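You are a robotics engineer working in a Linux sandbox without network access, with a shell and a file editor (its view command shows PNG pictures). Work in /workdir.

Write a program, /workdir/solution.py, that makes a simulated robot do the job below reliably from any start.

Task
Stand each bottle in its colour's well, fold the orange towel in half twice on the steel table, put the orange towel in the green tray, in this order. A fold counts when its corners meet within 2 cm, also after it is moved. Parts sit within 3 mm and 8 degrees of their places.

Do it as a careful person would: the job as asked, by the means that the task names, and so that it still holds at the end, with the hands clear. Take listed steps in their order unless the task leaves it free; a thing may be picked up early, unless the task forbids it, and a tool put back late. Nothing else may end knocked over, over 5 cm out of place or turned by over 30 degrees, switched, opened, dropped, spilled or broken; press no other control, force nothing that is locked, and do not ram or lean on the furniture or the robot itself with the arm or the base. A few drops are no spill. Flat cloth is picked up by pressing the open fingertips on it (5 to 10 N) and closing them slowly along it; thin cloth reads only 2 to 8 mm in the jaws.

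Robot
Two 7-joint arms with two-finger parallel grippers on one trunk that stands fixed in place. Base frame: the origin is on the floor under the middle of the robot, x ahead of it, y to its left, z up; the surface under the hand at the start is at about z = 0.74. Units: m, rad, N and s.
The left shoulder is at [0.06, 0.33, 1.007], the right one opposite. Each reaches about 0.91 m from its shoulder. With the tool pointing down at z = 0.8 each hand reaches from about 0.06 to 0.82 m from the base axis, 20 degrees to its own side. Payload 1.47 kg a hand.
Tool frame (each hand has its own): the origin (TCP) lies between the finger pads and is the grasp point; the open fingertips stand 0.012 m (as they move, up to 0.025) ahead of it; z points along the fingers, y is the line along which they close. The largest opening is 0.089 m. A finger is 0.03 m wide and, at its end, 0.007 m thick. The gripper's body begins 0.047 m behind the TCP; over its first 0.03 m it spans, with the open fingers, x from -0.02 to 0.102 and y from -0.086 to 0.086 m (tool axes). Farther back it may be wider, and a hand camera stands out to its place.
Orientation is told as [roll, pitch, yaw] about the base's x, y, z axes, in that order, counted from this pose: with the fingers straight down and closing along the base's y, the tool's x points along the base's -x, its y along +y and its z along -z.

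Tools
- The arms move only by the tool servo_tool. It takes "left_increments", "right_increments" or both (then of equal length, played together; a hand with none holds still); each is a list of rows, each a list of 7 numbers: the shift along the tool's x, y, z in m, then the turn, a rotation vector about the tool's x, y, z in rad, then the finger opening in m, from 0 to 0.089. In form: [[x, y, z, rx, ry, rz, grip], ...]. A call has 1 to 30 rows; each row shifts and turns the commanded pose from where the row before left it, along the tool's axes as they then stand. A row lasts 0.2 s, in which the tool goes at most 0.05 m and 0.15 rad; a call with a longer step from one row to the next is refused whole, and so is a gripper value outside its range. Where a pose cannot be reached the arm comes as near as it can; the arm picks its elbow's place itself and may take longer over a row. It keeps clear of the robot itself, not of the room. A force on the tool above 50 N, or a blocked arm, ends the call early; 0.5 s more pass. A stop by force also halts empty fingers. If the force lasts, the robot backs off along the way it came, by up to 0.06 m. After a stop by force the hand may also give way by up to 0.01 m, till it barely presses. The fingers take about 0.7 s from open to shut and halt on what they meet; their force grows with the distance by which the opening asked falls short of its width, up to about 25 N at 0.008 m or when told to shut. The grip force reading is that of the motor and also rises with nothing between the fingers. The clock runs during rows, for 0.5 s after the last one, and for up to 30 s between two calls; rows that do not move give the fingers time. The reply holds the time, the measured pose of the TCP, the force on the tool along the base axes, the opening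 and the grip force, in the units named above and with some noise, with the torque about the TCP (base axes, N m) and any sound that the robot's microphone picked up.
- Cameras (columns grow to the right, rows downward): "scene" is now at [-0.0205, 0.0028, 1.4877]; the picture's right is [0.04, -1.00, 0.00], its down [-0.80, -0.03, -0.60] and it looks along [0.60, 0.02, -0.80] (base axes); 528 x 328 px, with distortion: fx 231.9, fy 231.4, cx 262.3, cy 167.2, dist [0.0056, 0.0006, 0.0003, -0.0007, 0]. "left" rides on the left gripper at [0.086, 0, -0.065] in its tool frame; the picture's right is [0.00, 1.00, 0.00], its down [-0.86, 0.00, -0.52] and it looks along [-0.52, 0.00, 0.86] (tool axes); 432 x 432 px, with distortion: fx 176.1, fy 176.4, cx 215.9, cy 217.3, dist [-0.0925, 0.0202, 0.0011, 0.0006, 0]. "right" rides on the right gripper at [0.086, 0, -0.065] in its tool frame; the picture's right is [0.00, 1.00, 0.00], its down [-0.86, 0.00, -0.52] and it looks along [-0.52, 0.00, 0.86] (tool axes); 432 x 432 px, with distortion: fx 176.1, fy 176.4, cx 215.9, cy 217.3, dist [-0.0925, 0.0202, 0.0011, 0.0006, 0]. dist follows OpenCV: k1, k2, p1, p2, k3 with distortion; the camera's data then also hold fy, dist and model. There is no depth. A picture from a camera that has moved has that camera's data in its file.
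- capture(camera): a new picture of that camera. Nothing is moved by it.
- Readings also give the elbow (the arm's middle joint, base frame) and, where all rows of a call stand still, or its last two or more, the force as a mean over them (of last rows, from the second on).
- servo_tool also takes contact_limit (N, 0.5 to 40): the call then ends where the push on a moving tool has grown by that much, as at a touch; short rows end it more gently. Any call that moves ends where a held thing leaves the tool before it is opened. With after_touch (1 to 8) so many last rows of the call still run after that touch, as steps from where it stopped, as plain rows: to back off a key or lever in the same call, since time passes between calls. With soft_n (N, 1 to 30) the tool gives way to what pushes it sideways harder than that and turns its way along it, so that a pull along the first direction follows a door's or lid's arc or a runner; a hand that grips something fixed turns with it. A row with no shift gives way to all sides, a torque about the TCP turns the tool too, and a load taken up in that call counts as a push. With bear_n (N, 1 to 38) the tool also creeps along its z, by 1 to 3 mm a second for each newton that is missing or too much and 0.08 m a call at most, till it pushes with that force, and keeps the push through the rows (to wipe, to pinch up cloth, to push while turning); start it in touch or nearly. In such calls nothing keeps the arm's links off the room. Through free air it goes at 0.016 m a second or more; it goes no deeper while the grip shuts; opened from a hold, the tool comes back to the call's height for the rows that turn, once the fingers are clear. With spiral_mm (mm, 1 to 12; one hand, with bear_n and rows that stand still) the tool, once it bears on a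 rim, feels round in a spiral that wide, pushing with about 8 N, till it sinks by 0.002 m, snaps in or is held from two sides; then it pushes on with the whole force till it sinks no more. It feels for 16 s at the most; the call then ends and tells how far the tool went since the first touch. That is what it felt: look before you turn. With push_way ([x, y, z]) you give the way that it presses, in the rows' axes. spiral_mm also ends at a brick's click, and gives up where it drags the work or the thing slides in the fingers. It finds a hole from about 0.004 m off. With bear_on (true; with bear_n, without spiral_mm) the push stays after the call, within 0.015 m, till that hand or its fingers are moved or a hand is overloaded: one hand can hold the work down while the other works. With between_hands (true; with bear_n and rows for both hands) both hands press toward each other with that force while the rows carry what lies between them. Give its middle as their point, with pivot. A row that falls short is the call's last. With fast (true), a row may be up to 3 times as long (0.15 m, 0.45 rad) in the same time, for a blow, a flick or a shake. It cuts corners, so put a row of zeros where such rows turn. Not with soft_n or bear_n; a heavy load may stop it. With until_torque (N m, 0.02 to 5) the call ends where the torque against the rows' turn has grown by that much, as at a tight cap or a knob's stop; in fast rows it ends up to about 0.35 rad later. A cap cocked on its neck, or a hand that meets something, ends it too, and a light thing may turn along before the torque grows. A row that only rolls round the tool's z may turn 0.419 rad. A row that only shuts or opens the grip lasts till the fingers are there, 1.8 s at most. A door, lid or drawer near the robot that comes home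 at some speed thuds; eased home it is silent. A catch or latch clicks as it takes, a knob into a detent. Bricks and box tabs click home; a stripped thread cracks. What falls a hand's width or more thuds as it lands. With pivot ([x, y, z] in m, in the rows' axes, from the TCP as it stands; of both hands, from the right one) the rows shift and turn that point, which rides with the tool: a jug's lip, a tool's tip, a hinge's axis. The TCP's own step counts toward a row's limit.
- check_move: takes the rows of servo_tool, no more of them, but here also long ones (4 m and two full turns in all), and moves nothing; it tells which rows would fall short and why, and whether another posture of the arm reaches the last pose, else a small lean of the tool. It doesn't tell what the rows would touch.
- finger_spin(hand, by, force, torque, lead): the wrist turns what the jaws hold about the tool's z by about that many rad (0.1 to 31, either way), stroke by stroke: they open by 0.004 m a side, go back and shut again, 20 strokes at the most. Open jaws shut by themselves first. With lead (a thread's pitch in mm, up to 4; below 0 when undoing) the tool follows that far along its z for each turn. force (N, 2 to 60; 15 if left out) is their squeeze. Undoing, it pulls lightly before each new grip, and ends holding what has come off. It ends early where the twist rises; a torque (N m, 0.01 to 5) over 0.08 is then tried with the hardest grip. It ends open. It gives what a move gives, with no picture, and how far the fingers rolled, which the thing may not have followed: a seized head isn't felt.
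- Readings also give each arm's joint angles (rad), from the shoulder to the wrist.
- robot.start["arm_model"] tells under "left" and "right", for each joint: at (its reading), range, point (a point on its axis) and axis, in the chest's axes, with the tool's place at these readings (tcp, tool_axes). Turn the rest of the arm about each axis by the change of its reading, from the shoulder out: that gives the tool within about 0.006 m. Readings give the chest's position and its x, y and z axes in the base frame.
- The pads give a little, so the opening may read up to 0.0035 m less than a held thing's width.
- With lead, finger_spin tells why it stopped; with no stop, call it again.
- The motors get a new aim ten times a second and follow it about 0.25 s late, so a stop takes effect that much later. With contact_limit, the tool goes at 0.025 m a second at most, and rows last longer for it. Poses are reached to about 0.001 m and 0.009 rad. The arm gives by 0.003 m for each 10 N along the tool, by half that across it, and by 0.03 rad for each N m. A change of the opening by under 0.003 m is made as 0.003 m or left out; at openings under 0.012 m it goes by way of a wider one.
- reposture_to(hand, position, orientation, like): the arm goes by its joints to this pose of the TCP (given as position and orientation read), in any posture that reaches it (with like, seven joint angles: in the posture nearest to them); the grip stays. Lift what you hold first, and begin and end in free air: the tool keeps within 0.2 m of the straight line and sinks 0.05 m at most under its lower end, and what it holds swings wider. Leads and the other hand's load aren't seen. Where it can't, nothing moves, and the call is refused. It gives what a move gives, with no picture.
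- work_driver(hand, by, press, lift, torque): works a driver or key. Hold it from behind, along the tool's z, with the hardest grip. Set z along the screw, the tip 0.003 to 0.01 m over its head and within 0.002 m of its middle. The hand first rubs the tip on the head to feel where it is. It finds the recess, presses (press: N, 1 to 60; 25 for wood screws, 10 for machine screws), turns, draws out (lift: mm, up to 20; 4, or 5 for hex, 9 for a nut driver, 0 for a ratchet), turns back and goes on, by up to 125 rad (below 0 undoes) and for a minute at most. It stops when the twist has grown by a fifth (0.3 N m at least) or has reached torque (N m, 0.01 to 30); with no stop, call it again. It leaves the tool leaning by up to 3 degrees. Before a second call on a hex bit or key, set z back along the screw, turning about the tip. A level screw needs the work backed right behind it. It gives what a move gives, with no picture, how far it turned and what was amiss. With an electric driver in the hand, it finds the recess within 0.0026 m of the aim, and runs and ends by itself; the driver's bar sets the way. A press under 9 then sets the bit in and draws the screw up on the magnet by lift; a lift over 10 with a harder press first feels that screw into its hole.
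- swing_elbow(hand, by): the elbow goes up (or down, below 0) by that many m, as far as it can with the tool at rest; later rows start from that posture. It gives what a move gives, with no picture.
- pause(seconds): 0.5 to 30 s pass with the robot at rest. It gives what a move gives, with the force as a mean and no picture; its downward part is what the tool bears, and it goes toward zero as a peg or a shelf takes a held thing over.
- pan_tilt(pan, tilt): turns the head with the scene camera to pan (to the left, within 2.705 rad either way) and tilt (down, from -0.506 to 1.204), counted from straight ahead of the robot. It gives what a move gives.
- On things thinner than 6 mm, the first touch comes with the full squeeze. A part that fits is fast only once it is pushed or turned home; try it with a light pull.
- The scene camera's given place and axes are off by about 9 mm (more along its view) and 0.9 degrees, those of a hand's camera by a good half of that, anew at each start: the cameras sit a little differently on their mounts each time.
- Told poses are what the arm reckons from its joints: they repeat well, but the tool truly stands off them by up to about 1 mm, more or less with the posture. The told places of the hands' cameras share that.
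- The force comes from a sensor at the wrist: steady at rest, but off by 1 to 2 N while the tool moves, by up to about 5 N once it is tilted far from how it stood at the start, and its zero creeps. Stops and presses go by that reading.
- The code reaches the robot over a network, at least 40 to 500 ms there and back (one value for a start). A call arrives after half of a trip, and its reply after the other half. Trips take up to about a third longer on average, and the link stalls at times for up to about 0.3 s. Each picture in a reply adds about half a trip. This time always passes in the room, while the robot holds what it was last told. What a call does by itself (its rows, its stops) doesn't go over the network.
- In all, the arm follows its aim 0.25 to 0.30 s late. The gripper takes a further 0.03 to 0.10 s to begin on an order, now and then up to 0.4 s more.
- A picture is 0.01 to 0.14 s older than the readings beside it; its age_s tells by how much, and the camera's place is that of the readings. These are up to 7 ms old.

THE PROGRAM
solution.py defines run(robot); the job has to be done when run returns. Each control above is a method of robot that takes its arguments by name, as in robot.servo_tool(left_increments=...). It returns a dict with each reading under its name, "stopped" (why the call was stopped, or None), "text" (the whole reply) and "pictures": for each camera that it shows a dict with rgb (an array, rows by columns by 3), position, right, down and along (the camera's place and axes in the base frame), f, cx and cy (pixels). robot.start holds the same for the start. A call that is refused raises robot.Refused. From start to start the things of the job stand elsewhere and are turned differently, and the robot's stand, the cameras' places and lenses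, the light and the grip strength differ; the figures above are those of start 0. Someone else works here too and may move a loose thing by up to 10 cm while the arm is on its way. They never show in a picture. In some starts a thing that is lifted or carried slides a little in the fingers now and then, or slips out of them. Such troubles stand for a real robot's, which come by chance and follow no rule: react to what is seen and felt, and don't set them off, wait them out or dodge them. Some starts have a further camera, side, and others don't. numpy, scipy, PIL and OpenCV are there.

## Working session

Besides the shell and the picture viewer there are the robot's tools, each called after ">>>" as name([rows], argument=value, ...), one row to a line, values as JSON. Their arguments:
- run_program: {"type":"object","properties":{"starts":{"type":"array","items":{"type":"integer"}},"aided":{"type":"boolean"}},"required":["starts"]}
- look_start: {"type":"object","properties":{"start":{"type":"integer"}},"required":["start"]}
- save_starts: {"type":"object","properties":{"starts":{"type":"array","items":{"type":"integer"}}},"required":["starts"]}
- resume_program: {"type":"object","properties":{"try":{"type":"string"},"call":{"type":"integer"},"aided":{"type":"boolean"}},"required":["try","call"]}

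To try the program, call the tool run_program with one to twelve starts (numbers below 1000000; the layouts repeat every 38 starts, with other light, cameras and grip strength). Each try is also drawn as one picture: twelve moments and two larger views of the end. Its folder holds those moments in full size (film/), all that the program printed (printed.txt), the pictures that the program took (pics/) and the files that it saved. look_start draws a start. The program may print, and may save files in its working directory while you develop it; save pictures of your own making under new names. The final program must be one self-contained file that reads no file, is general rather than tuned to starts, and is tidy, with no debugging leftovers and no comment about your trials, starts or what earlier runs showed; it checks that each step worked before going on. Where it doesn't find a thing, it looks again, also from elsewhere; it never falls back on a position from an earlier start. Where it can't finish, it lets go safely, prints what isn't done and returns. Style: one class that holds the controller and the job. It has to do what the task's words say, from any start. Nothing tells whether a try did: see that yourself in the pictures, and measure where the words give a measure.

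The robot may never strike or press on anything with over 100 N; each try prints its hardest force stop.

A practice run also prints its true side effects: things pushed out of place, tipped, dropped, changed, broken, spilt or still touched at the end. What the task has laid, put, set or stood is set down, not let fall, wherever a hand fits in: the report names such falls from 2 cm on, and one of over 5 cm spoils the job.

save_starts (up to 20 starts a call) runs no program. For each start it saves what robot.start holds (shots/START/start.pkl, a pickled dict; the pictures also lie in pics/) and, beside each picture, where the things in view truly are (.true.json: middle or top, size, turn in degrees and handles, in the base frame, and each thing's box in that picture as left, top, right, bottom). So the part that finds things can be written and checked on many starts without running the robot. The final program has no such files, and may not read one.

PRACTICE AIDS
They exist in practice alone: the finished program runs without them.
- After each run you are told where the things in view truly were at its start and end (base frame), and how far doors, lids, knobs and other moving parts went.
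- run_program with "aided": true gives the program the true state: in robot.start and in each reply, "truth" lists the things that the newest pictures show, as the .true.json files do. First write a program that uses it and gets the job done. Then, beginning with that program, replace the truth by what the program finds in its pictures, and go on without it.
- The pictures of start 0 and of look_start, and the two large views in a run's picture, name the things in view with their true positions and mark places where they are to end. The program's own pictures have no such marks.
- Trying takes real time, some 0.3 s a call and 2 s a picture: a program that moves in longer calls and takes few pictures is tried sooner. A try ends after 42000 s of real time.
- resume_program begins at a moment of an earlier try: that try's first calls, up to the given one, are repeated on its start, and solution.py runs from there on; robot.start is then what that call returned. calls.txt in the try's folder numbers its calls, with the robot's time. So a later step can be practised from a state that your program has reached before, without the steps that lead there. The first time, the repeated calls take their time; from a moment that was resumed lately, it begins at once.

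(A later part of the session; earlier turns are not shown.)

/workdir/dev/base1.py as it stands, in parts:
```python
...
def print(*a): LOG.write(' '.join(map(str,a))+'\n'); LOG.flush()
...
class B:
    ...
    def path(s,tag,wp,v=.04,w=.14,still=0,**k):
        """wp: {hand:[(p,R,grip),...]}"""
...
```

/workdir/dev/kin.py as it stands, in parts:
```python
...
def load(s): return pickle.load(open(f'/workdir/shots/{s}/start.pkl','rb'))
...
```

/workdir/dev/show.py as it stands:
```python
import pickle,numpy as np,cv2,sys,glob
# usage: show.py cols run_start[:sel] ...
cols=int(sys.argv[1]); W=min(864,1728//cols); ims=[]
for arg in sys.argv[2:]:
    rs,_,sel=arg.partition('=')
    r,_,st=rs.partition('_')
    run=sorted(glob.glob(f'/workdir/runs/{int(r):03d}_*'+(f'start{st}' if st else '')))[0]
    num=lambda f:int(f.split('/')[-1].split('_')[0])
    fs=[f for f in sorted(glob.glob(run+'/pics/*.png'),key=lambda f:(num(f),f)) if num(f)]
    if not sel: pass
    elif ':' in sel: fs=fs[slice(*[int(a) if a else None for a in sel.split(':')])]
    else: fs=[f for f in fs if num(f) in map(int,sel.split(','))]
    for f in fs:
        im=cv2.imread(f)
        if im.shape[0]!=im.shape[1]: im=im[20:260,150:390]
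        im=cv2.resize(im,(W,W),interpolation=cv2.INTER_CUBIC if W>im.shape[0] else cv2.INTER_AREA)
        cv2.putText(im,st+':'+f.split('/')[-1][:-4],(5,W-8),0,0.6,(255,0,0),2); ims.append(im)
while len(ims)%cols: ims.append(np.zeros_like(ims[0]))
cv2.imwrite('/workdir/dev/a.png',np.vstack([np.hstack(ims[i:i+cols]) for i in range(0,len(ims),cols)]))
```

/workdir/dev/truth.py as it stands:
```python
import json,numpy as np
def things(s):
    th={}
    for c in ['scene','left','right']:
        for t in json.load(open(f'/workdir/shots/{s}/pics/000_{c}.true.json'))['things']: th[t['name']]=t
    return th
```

```bash
cd /workdir; grep -vE "^(move|ik|repost|fingers)" runs/008*/log.txt | sed "s/'//g; s/None//; s/seq //" | cut -c1-120; grep -E "^move" runs/008*/log.txt | grep -v None | cut -c1-200; python3 dev/show.py 6 8
```

```text
[0.03] {} dt 1.4 w 0.0296 G 0.1 z 1.0001 F 0.0 
[0] {} dt 1.2 w 0.0 G 23.0 z 1.0 F 0.1 
[0, 0] {} dt 1.3 w 0.0 G 22.6 z 1.0 F -0.1 
[0.03] {} dt 1.4 w 0.03 G 0.0 z 1.0 F -0.2 
[0.024, 0.018, 0.013, 0, 0, 0] {} dt 2.2 w 0.0 G 23.1 z 1.0 F 0.1 
[0] {} dt 1.1 w 0.0 G 23.0 z 1.0 F 0.1 
[0.03] {} dt 1.4 w 0.03 G 0.0 z 1.0 F 0.2 
[0.013] {} dt 1.2 w 0.0128 G 0.0 z 1.0 F 0.4 
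[0] {} dt 1.3 w 0.0 G 22.9 z 1.0 F 0.3 
[0.008] {} dt 1.2 w 0.008 G 0.1 z 1.0 F 0.4 
[0] {} dt 1.2 w 0.0 G 22.3 z 1.0 F 0.3 
[0.004] {} dt 1.2 w 0.004 G 0.0 z 1.0 F 0.2 
[0] {} dt 1.2 w 0.0 G 23.2 z 1.0 F 0.3 
[0.03] {} dt 1.5 w 0.03 G 0.1 z 1.0 F 0.2 
[0.02, 0.01, 0] {} dt 2.2 w 0.0 G 22.9 z 1.0 F 0.1 
[0.04] {} dt 1.5 w 0.04 G 0.1 z 1.0 F 0.4 
[0.04, 0.04] {bear_n: 7} dt 1.3 w 0.04 G 0.0 z 0.7668 F 0.2 
[0.024, 0.018, 0.013, 0, 0, 0] {bear_n: 7} dt 2.6 w 0.0 G 20.9 z 0.7643 F 7.3 
[0, 0] {} dt 1.2 w 0.0 G 20.7 z 0.7643 F 7.5 
[0] {} dt 1.1 w 0.0 G 21.0 z 0.7729 F -0.2 
[0.04] {} dt 1.4 w 0.04 G 0.1 z 0.7729 F -0.1 
[0.04, 0.04] {bear_n: 7} dt 1.2 w 0.04 G 0.1 z 0.7672 F -0.2 
[0] {bear_n: 7} dt 1.5 w 0.0 G 23.0 z 0.7657 F 0.0 
[0, 0] {} dt 1.2 w 0.0 G 22.3 z 0.7658 F -0.2 
[0] {} dt 1.0 w 0.0 G 22.7 z 0.7742 F 0.3 
[0.04] {} dt 1.4 w 0.04 G 0.1 z 0.7742 F 0.4 
[0.04, 0.04] {bear_n: 7} dt 1.3 w 0.04 G 0.0 z 0.7682 F 0.1 
[0.02, 0] {bear_n: 7} dt 1.6 w 0.0 G 22.6 z 0.7659 F 0.1 
[0, 0] {} dt 1.2 w 0.0 G 23.3 z 0.7661 F 0.3 
[0] {} dt 1.1 w 0.0 G 22.3 z 0.7747 F 0.1 
[0.04] {} dt 1.4 w 0.04 G 0.0 z 0.7748 F -0.1 
[0.04, 0.04] {bear_n: 7} dt 1.2 w 0.04 G 0.0 z 0.7692 F 0.5 
[0.03, 0.02, 0.01, 0] {bear_n: 7} dt 2.8 w 0.0 G 22.6 z 0.7644 F 8.6 
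[0, 0] {} dt 1.3 w 0.0 G 23.1 z 0.7644 F 8.6 
[0] {} dt 1.0 w 0.0 G 22.7 z 0.7728 F -0.3 
[0.04] {} dt 1.4 w 0.04 G 0.1 z 0.7728 F -0.3 
[0.04, 0.04] {bear_n: 7} dt 1.2 w 0.04 G 0.1 z 0.7664 F -0.1 
[0.033, 0.026, 0.02, 0, 0] {bear_n: 7} dt 3.0 w 0.0 G 22.3 z 0.7644 F 9.3 
[0, 0] {} dt 1.3 w 0.0 G 22.1 z 0.7644 F 9.2 
[0] {} dt 1.0 w 0.0 G 23.0 z 0.7721 F 0.2 
[0.04] {} dt 1.2 w 0.04 G 0.0 z 0.7721 F 0.1 
[0.04, 0.04] {bear_n: 7} dt 1.3 w 0.04 G 0.0 z 0.7663 F 0.1 
[0.033, 0.026, 0.02, 0.013, 0.006, 0] {bear_n: 7} dt 2.4 w 0.0 G 21.9 z 0.7644 F 6.2 
[0, 0] {} dt 1.2 w 0.0 G 22.2 z 0.7644 F 6.5 
[0] {} dt 1.0 w 0.0 G 21.9 z 0.7725 F 0.2 
[0.04] {} dt 1.4 w 0.04 G 0.1 z 0.7727 F 0.3 
[0.04, 0.04] {bear_n: 7, bear_on: True} dt 1.2 w 0.04 G 0.1 z 0.767 F 0.2 
[0.024, 0.018, 0.013, 0, 0, 0] {} dt 2.6 w 0.0 G 22.3 z 0.7646 F 0.9 
[0, 0] {} dt 1.2 w 0.0 G 21.7 z 0.7646 F 0.6 
[0] {} dt 1.0 w 0.0 G 22.9 z 0.7746 F 0.3 
[0.04] {} dt 1.4 w 0.04 G 0.1 z 0.7746 F 0.4 
[0.04, 0.04] {bear_n: 7, bear_on: True} dt 1.2 w 0.04 G 0.1 z 0.7689 F -0.1 
[0.03, 0.02, 0.01, 0] {} dt 2.5 w 0.0 G 22.8 z 0.7663 F 0.3 
[0, 0] {} dt 1.2 w 0.0 G 22.6 z 0.7663 F 0.1 
[0] {} dt 1.1 w 0.0 G 22.4 z 0.7745 F 0.0 
[0.04] {} dt 1.4 w 0.04 G 0.0 z 0.7744 F 0.4 
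[0.089, 0.089] {} dt 1.2 w 0.0888 G 0.1 z 0.7755 F -0.2 
[0.089, 0.089, 0.089] {bear_n: 3} dt 1.5 w 0.0888 G 0.1 z 0.7708 F 0.0 
[0.07, 0.07] {} dt 1.2 w 0.0696 G 0.1 z 0.7751 F -0.1 
[0.07, 0.07, 0.07] {bear_n: 3} dt 1.5 w 0.0696 G 0.1 z 0.772 F -0.1 
[0.06, 0.06] {} dt 1.3 w 0.0596 G 0.1 z 0.7744 F 0.2 
[0.06, 0.06, 0.06] {bear_n: 3} dt 1.5 w 0.0596 G 0.0 z 0.7709 F 0.3 
[0.05, 0.05] {} dt 1.2 w 0.0496 G 0.0 z 0.7751 F 0.3 
[0.05, 0.05, 0.05] {bear_n: 3} dt 1.5 w 0.0496 G 0.1 z 0.7715 F 0.4 
[0.04, 0.04] {} dt 1.2 w 0.0396 G 0.0 z 0.775 F 0.2 
[0.04, 0.04, 0.04] {bear_n: 3} dt 1.5 w 0.0396 G 0.1 z 0.7715 F 0.4 
[0.03, 0.03] {} dt 1.3 w 0.0296 G 0.0 z 0.7745 F 0.0 
[0.03, 0.03, 0.03] {bear_n: 3} dt 1.4 w 0.0296 G 0.1 z 0.7711 F 0.1 
[0.02, 0.02] {} dt 1.2 w 0.0196 G 0.1 z 0.7752 F -0.1 
[0.02, 0.02, 0.02] {bear_n: 3} dt 1.5 w 0.0196 G 0.2 z 0.7709 F -0.2 
[0, 0] {} dt 1.2 w 0.0 G 22.8 z 0.7749 F -0.4 
[0, 0, 0] {bear_n: 3} dt 1.5 w 0.0 G 22.5 z 0.7705 F 0.2 
0 [0.3797, -0.3596, 0.8504] [0.0, 0.002, 3.14]
0 [0.3797, -0.3596, 0.8504] [0.0, 0.002, 3.14]
0.0005 [0.3806, -0.3597, 0.8505] [0.0, 0.002, 3.142]
0.0005 [0.3806, -0.3597, 0.8505] [0.0, 0.002, 3.142]
0.0005 [0.3817, -0.3598, 0.8507] [0.0, 0.002, 3.142]
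0.0005 [0.3817, -0.3599, 0.8507] [0.0, 0.002, 3.142]
-0.0005 [0.3817, -0.3599, 0.8507] [0.0, 0.002, 3.142]
-0.0005 [0.3805, -0.3599, 0.8505] [0.0, 0.002, 3.142]
-0.0005 [0.3805, -0.3599, 0.8505] [0.0, 0.002, 3.142]
-0.0005 [0.3795, -0.3598, 0.8504] [0.0, 0.002, 3.142]
0.002 [0.3817, -0.3597, 0.8505] [0.0, 0.002, 3.142]
-0.002 [0.3802, -0.3596, 0.8505] [0.0, 0.002, 3.142]
```

View /workdir/dev/a.png

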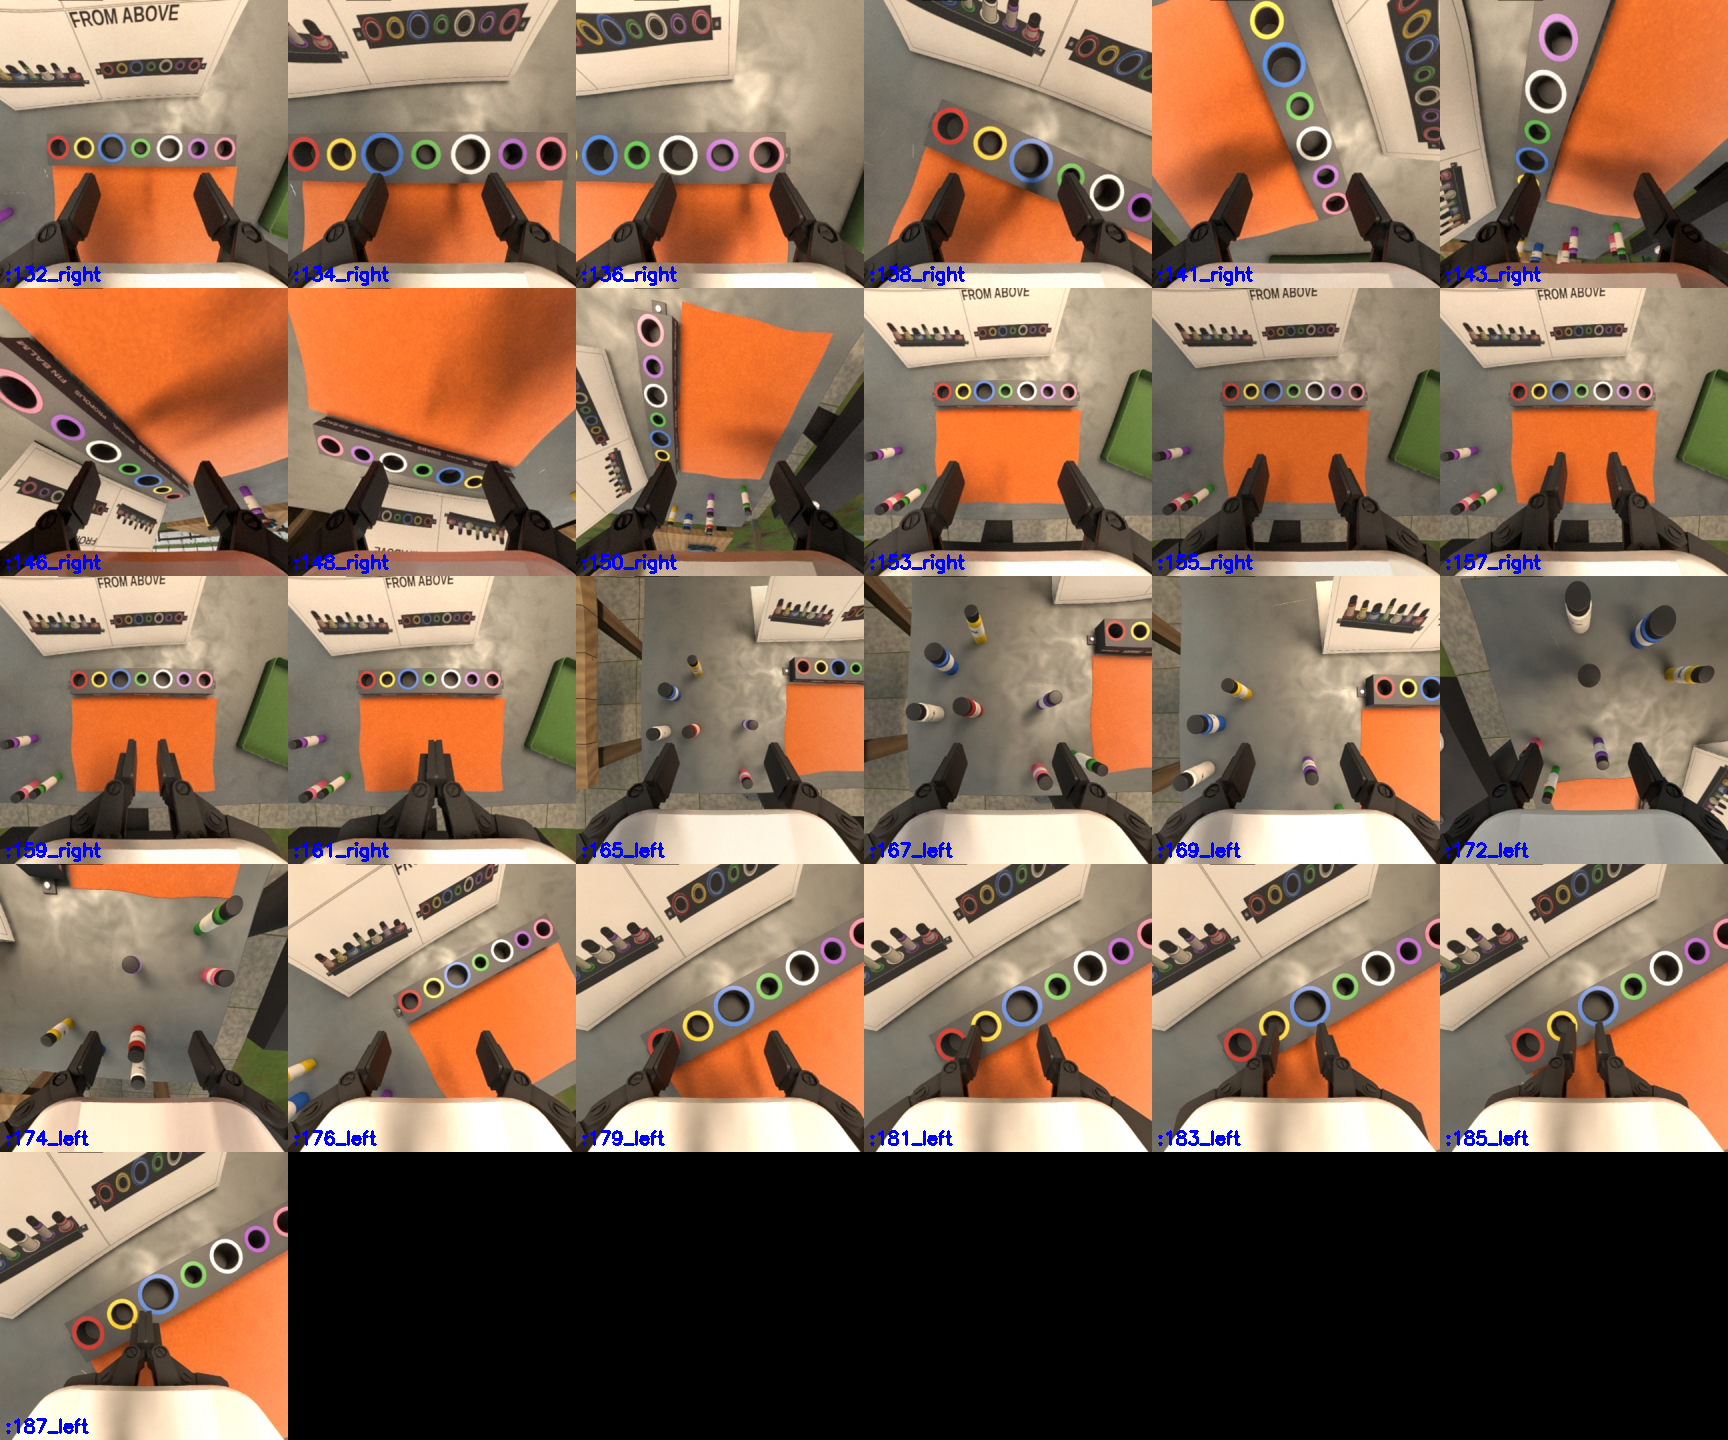

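>>> save_starts(starts=[75,113,151,189,227,265,303,341,379,417,455])

```text
shots/75: start.pkl, pics/000_scene.true.json, pics/000_right.true.json, pics/000_left.true.json
shots/113: start.pkl, pics/000_scene.true.json, pics/000_right.true.json, pics/000_left.true.json
shots/151: start.pkl, pics/000_scene.true.json, pics/000_right.true.json, pics/000_left.true.json
shots/189: start.pkl, pics/000_scene.true.json, pics/000_right.true.json, pics/000_left.true.json
shots/227: start.pkl, pics/000_scene.true.json, pics/000_right.true.json, pics/000_left.true.json
shots/265: start.pkl, pics/000_scene.true.json, pics/000_right.true.json, pics/000_left.true.json
shots/303: start.pkl, pics/000_scene.true.json, pics/000_right.true.json, pics/000_left.true.json
shots/341: start.pkl, pics/000_scene.true.json, pics/000_right.true.json, pics/000_left.true.json
shots/379: start.pkl, pics/000_scene.true.json, pics/000_right.true.json, pics/000_left.true.json
shots/417: start.pkl, pics/000_scene.true.json, pics/000_right.true.json, pics/000_left.true.json
shots/455: start.pkl, pics/000_scene.true.json, pics/000_right.true.json, pics/000_left.true.json
```

```bash
cd /workdir && cat > dev/keys.py <<'E'
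import pickle,sys
def key(d): return tuple(round(float(x),4) for x in [*d['pictures']['left']['position'],d['pictures']['scene']['f'],d['pictures']['left']['age_s']])
print('KEYS=',{key(pickle.load(open(f'/workdir/shots/{s}/start.pkl','rb'))):i for i,s in enumerate(map(int,sys.argv[1:]))})
E
python3 dev/keys.py 37 75 113 151 189 227 265 303 341 379 417 455; python3 - <<'E'
import sys; sys.path.insert(0,'dev')
from truth import *
for s in (37,75,113,151): 
    t=things(s); print(t['orange towel']['corners'],t['red care bottle']['centre'],t['tray'])
E
```

```text
KEYS= {(0.306, 0.2443, 1.1597, 258.4, 0.036): 0, (0.2307, 0.6373, 1.0874, 225.4, 0.046): 1, (0.3209, 0.2188, 1.1578, 244.0, 0.045): 2, (0.4373, 0.3088, 1.0827, 231.2, 0.028): 3, (0.3319, 0.2618, 1.1594, 216.9, 0.05): 4, (0.4021, 0.3145, 1.0731, 222.3, 0.036): 5, (0.3037, 0.2478, 1.1292, 226.3, 0.037): 6, (0.2315, 0.6361, 1.1238, 253.9, 0.018): 7, (0.2945, 0.2646, 1.1471, 203.2, 0.129): 8, (0.3753, 0.3, 1.0514, 240.8, 0.077): 9, (0.231, 0.6377, 1.0788, 243.7, 0.04): 10, (0.2323, 0.6367, 1.1112, 267.6, 0.043): 11}
[[0.634, -0.275, 0.741], [0.649, 0.147, 0.741], [0.369, 0.154, 0.741], [0.354, -0.269, 0.741]] [0.381, 0.258, 0.784] {'name': 'tray', 'top': [0.587, -0.469, 0.744], 'size': [0.214, 0.274], 'yaw': -102.0}
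[[0.634, -0.275, 0.741], [0.649, 0.147, 0.741], [0.369, 0.154, 0.741], [0.354, -0.269, 0.741]] [0.381, 0.258, 0.784] {'name': 'tray', 'top': [0.587, -0.469, 0.744], 'size': [0.214, 0.274], 'yaw': -102.0}
[[0.634, -0.275, 0.741], [0.649, 0.147, 0.741], [0.369, 0.154, 0.741], [0.354, -0.269, 0.741]] [0.381, 0.258, 0.784] {'name': 'tray', 'top': [0.587, -0.469, 0.744], 'size': [0.214, 0.274], 'yaw': -102.0}
[[0.634, -0.275, 0.741], [0.649, 0.147, 0.741], [0.369, 0.154, 0.741], [0.354, -0.269, 0.741]] [0.381, 0.258, 0.784] {'name': 'tray', 'top': [0.587, -0.469, 0.744], 'size': [0.214, 0.274], 'yaw': -102.0}
```

```bash
cd /workdir; ls; ls dev runs; cat dev/base1.py; cat dev/cloth1.py; cat dev/show.py dev/keys.py dev/truth.py dev/kin.py
```

```text
dev
pics
runs
shots
solution.py
start0
dev:
a.png
b.png
base0.py
base1.py
cloth1.py
keys.py
kin.py
mont.py
scene_0.png
scene_12.png
scene_24.png
scene_36.png
show.py
truth.py

runs:
002_start1
004_start0
005_start11
006_start23
006_start36
006_start37
007_start13
007_start16
007_start23
007_start3
007_start36
007_start37
008_start3
import numpy as np, pickle, time, cv2
from scipy.spatial.transform import Rotation as Rot
np.set_printoptions(precision=4,suppress=True,linewidth=160)
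LOG=open('log.txt','w')
def print(*a): LOG.write(' '.join(map(str,a))+'\n'); LOG.flush()
R0=np.diag([-1.,1.,-1.])
def rpy(o): return Rot.from_euler('xyz',o).as_matrix()@R0
def to_rpy(R): return [float(a) for a in Rot.from_matrix(R@R0).as_euler('xyz')]
def rz(a): return Rot.from_euler('z',a).as_matrix()
def tool(head,lean=0.,roll=0.):
    c,s=np.cos(lean),np.sin(lean)
    return rz(head)@Rot.from_euler('x',roll).as_matrix()@np.array([[c,0,s],[0,-1,0],[s,0,-c]])
CH=np.array([0,0,1.007])
def fk(m,q):
    R=np.eye(3);t=np.zeros(3);P=[];A=[]
    for p,a,d in zip(np.array(m['point']),np.array(m['axis']),np.array(q)-m['at']):
        P.append(R@p+t);A.append(R@a)
        Q=cv2.Rodrigues(a/np.linalg.norm(a)*d)[0]
        t=t+R@(p-Q@p);R=R@Q
    return R@m['tcp']+t+CH,R@np.array(m['tool_axes']).T,np.array(P)+CH,np.array(A)
def ik(m,h,p,R):
    sg=1 if h=='right' else -1
    sh=np.array(m['point'][0]); az=np.arctan2(p[1]-sh[1],p[0]-sh[0])
    hd=np.arctan2(R[1,0],R[0,0]); d=(hd-az+np.pi)%(2*np.pi)-np.pi
    q0=np.array([sg*az,.2,0,1.9,0,1.0,-sg*d]); q=q0.copy()
    lo,hi=np.array(m['range']).T
    for i in range(80):
        t,Q,P,A=fk(m,q)
        e=np.r_[p-t,.3*cv2.Rodrigues(R@Q.T)[0].ravel()]
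        J=np.vstack([np.cross(A,t-P).T,.3*A.T])
        J=np.vstack([J,[0,0,.05,0,0,0,0]]); e=np.r_[e,-.05*q[2]]
        dq=np.linalg.solve(J.T@J+1e-4*np.eye(7),J.T@e)
        q=np.clip(q+dq*min(1,.4/max(1e-9,abs(dq).max())),lo+.05,hi-.05)
        if abs(e).max()<1e-4: break
    return q,np.linalg.norm(e[:6])
class B:
    def __init__(s,robot):
        s.r=robot; s.last=robot.start; s.grip={h:min(.089,robot.start[h+'_width']) for h in('left','right')}; s.shots=[]
        s.m=robot.start.get('arm_model')
    def pose(s,h): return np.array(s.last[h+'_position']),rpy(s.last[h+'_orientation'])
    def rep(s,tag,hs):
        for h in hs:
            L=s.last
            print('%-10s'%tag,L['clock'],h,L[h+'_position'],'F',L[h+'_ft_force'],'w',L[h+'_width'],L[h+'_gripper_force'],'q',L[h+'_joint angles'],L['stopped'])
    def repost(s,h,p,R):
        q,e=ik(s.m[h],h,np.array(p,float),R)
        try: s.last=s.r.reposture_to(hand=h,position=[float(a) for a in p],orientation=to_rpy(R),like=[float(a) for a in q])
        except s.r.Refused as x: print('refused',x)
        print('ik',q,e); s.rep('repost',[h])
    def path(s,tag,wp,v=.04,w=.14,still=0,**k):
        """wp: {hand:[(p,R,grip),...]}"""
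        rows={h:[] for h in wp}; cur={h:s.pose(h) for h in wp}
        for j in range(len(next(iter(wp.values())))):
            n=1;seg={}
            for h in wp:
                p,R,g=wp[h][j]; p=np.array(p,float); p0,Ra=cur[h]
                rv=Rot.from_matrix(Ra.T@R).as_rotvec(); seg[h]=(p0,Ra,p,rv,s.grip[h],s.grip[h] if g is None else g)
                n=max(n,int(np.ceil(max(np.linalg.norm(p-p0)/v,np.linalg.norm(rv)/w))))
                cur[h]=(p,R)
            for h,(p0,Ra,p,rv,g0,g) in seg.items():
                for i in range(n):
                    Ri=Ra@Rot.from_rotvec(rv*i/n).as_matrix()
                    rows[h].append([*map(float,Ri.T@(p-p0)/n),*map(float,rv/n),float(g)])
                s.grip[h]=g
        for h in wp: rows[h]+=[[0]*6+[float(s.grip[h])]]*still
        N=len(next(iter(rows.values())))
        for i in range(0,N,30):
            s.last=s.r.servo_tool(**{h+'_increments':r[i:i+30] for h,r in rows.items()},**k)
            if s.last['stopped']: break
        s.rep(tag,wp)
    def move(s,h,p,R=None,grip=None,tag='move',**k):
        s.path(tag,{h:[(p,s.pose(h)[1] if R is None else R,grip)]},**k)
    def fingers(s,hs,g,n=1,**k):
        rows={h+'_increments':[[0]*6+[float(s.grip[h]+(g-s.grip[h])*(i+1)/n)] for i in range(n)]+[[0]*6+[float(g)]]*2 for h in hs}
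        s.last=s.r.servo_tool(**rows,**k)
        for h in hs: s.grip[h]=g
        s.rep('fingers',hs)
    def snap(s,*cs):
        for c in cs:
            d=s.r.capture(camera=c); s.shots.append((c,d['pictures'][c],{k:v for k,v in s.last.items() if k not in('pictures','text')},d.get('truth')))
        return d
    def towel(s,tag=''):
        d=s.r.pause(seconds=.5)
        for t in d['truth']:
            if 'towel' in t['name']:
                C=np.array(t['own_corners']); D=np.linalg.norm(C[:,None]-C[None],axis=2)
                print('TOWEL',tag,str(t['own_corners']).replace('0.','.').replace(' ',''),t['top_z'],t['lies_open'],'d',np.round(np.sort(D[np.triu_indices(4,1)])*1000).astype(int)); return C
    def save(s): pickle.dump(s.shots,open('shots.pkl','wb'))
def frame(C):
    c=C.mean(0); idx={}
    for i,p in enumerate(C): idx[('F' if p[0]>c[0] else 'N')+('L' if p[1]>c[1] else 'R')]=i
    K={k:C[i].copy() for k,i in idx.items()}
    u=K['FL']+K['FR']-K['NL']-K['NR']; u[2]=0; u/=np.linalg.norm(u); v=np.cross([0,0,1],u)
    return K,idx,u,v,np.arctan2(u[1],u[0])
def at(p,z): return np.array([p[0],p[1],z])
def tipz(w): return .74+np.interp(w,[0,.02,.04,.06,.089],[.025,.0245,.023,.020,.012])
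def pinch(b,T,w,F=7,step=.007):
    b.path('above',{h:[(at(p,.86),R,w),(at(p,tipz(w)+.03),R,w)] for h,(p,R) in T.items()})
    b.path('down',{h:[(at(p,tipz(w)+.008),R,w)] for h,(p,R) in T.items()},v=.012)
    b.fingers(list(T),w,n=2,bear_n=F)
    ws=list(np.linspace(w,.013,int(np.ceil((w-.013)/step))+1)[1:])+[0,0,0]
    b.last=b.r.servo_tool(**{h+'_increments':[[0]*6+[float(x)] for x in ws] for h in T},bear_n=F)
    for h in T: b.grip[h]=0
    b.rep('shut',T)
def hangfold(b,T,w,L,d,shift,zend=.774,F=7,cams=('scene',),floor=0.,drag=.02):
    """shift: where the ridge ends, from where it was pinched"""
    pinch(b,T,w,F); b.towel('pinched')
    H=.74+.025+L-w/2+floor
    b.path('lift',{h:[(at(p,H+.015+(.03 if floor else 0)),R,None)] for h,(p,R) in T.items()},v=.02); b.snap(*cams); b.towel('hang')
    n=H-zend-floor
    S={h:p+shift-d*(n+drag) for h,(p,R) in T.items()}
    b.path('over',{h:[(at(S[h]-d*.01,H+.015+(.03 if floor else 0)),R,None)] for h,(p,R) in T.items()},v=.015,still=3)
    b.path('lay',{h:[(at(S[h]-d*.01,H+.005),R,None),(at(S[h]+d*(drag+.02),H-.02),R,None),(at(p+shift,zend+floor),R,None)] for h,(p,R) in T.items()},v=.012); b.snap(*cams); b.towel('laid')
    b.fingers(list(T),.025)
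    b.path('up',{h:[(at(p+shift+d*.015,zend+floor+.01),R,None),(at(p+shift+d*.015,.92),R,None)] for h,(p,R) in T.items()})
    b.snap(*cams); return b.towel('free')
T0=time.time()
def wall(tag): print('WALL',tag,round(time.time()-T0))
import pickle,numpy as np,cv2,sys,glob
# usage: show.py cols run_start[:sel] ...
cols=int(sys.argv[1]); W=min(864,1728//cols); ims=[]
for arg in sys.argv[2:]:
    rs,_,sel=arg.partition('=')
    r,_,st=rs.partition('_')
    run=sorted(glob.glob(f'/workdir/runs/{int(r):03d}_*'+(f'start{st}' if st else '')))[0]
    num=lambda f:int(f.split('/')[-1].split('_')[0])
    fs=[f for f in sorted(glob.glob(run+'/pics/*.png'),key=lambda f:(num(f),f)) if num(f)]
    if not sel: pass
    elif ':' in sel: fs=fs[slice(*[int(a) if a else None for a in sel.split(':')])]
    else: fs=[f for f in fs if num(f) in map(int,sel.split(','))]
    for f in fs:
        im=cv2.imread(f)
        if im.shape[0]!=im.shape[1]: im=im[20:260,150:390]
        im=cv2.resize(im,(W,W),interpolation=cv2.INTER_CUBIC if W>im.shape[0] else cv2.INTER_AREA)
        cv2.putText(im,st+':'+f.split('/')[-1][:-4],(5,W-8),0,0.6,(255,0,0),2); ims.append(im)
while len(ims)%cols: ims.append(np.zeros_like(ims[0]))
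cv2.imwrite('/workdir/dev/a.png',np.vstack([np.hstack(ims[i:i+cols]) for i in range(0,len(ims),cols)]))
import pickle,sys
def key(d): return tuple(round(float(x),4) for x in [*d['pictures']['left']['position'],d['pictures']['scene']['f'],d['pictures']['left']['age_s']])
print('KEYS=',{key(pickle.load(open(f'/workdir/shots/{s}/start.pkl','rb'))):i for i,s in enumerate(map(int,sys.argv[1:]))})
import json,numpy as np
def things(s):
    th={}
    for c in ['scene','left','right']:
        for t in json.load(open(f'/workdir/shots/{s}/pics/000_{c}.true.json'))['things']: th[t['name']]=t
    return th
import numpy as np,pickle
from scipy.spatial.transform import Rotation as Rot
def load(s): return pickle.load(open(f'/workdir/shots/{s}/start.pkl','rb'))
def fk(m,q,full=False):
    R=np.eye(3);t=np.zeros(3);P=[];A=[]
    for p,a,d in zip(np.array(m['point']),np.array(m['axis']),np.array(q)-m['at']):
        P.append(R@p+t);A.append(R@a)
        Q=Rot.from_rotvec(a/np.linalg.norm(a)*d).as_matrix()
        t=t+R@(p-Q@p);R=R@Q
    return R@m['tcp']+t,R@np.array(m['tool_axes']).T,np.array(P),np.array(A)
if __name__=='__main__':
    np.set_printoptions(precision=4,suppress=True,linewidth=150)
    for s in [0,3,9]:
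      for h in ['left','right']:
        m=load(s)['arm_model'][h]
        p,R,P,A=fk(m,np.zeros(7)); print(s,h,p,'\n',R,'\n',np.hstack([P,A]))
    for s in range(38): print(s,load(s)['left_joint angles'],load(s)['right_joint angles'])
```

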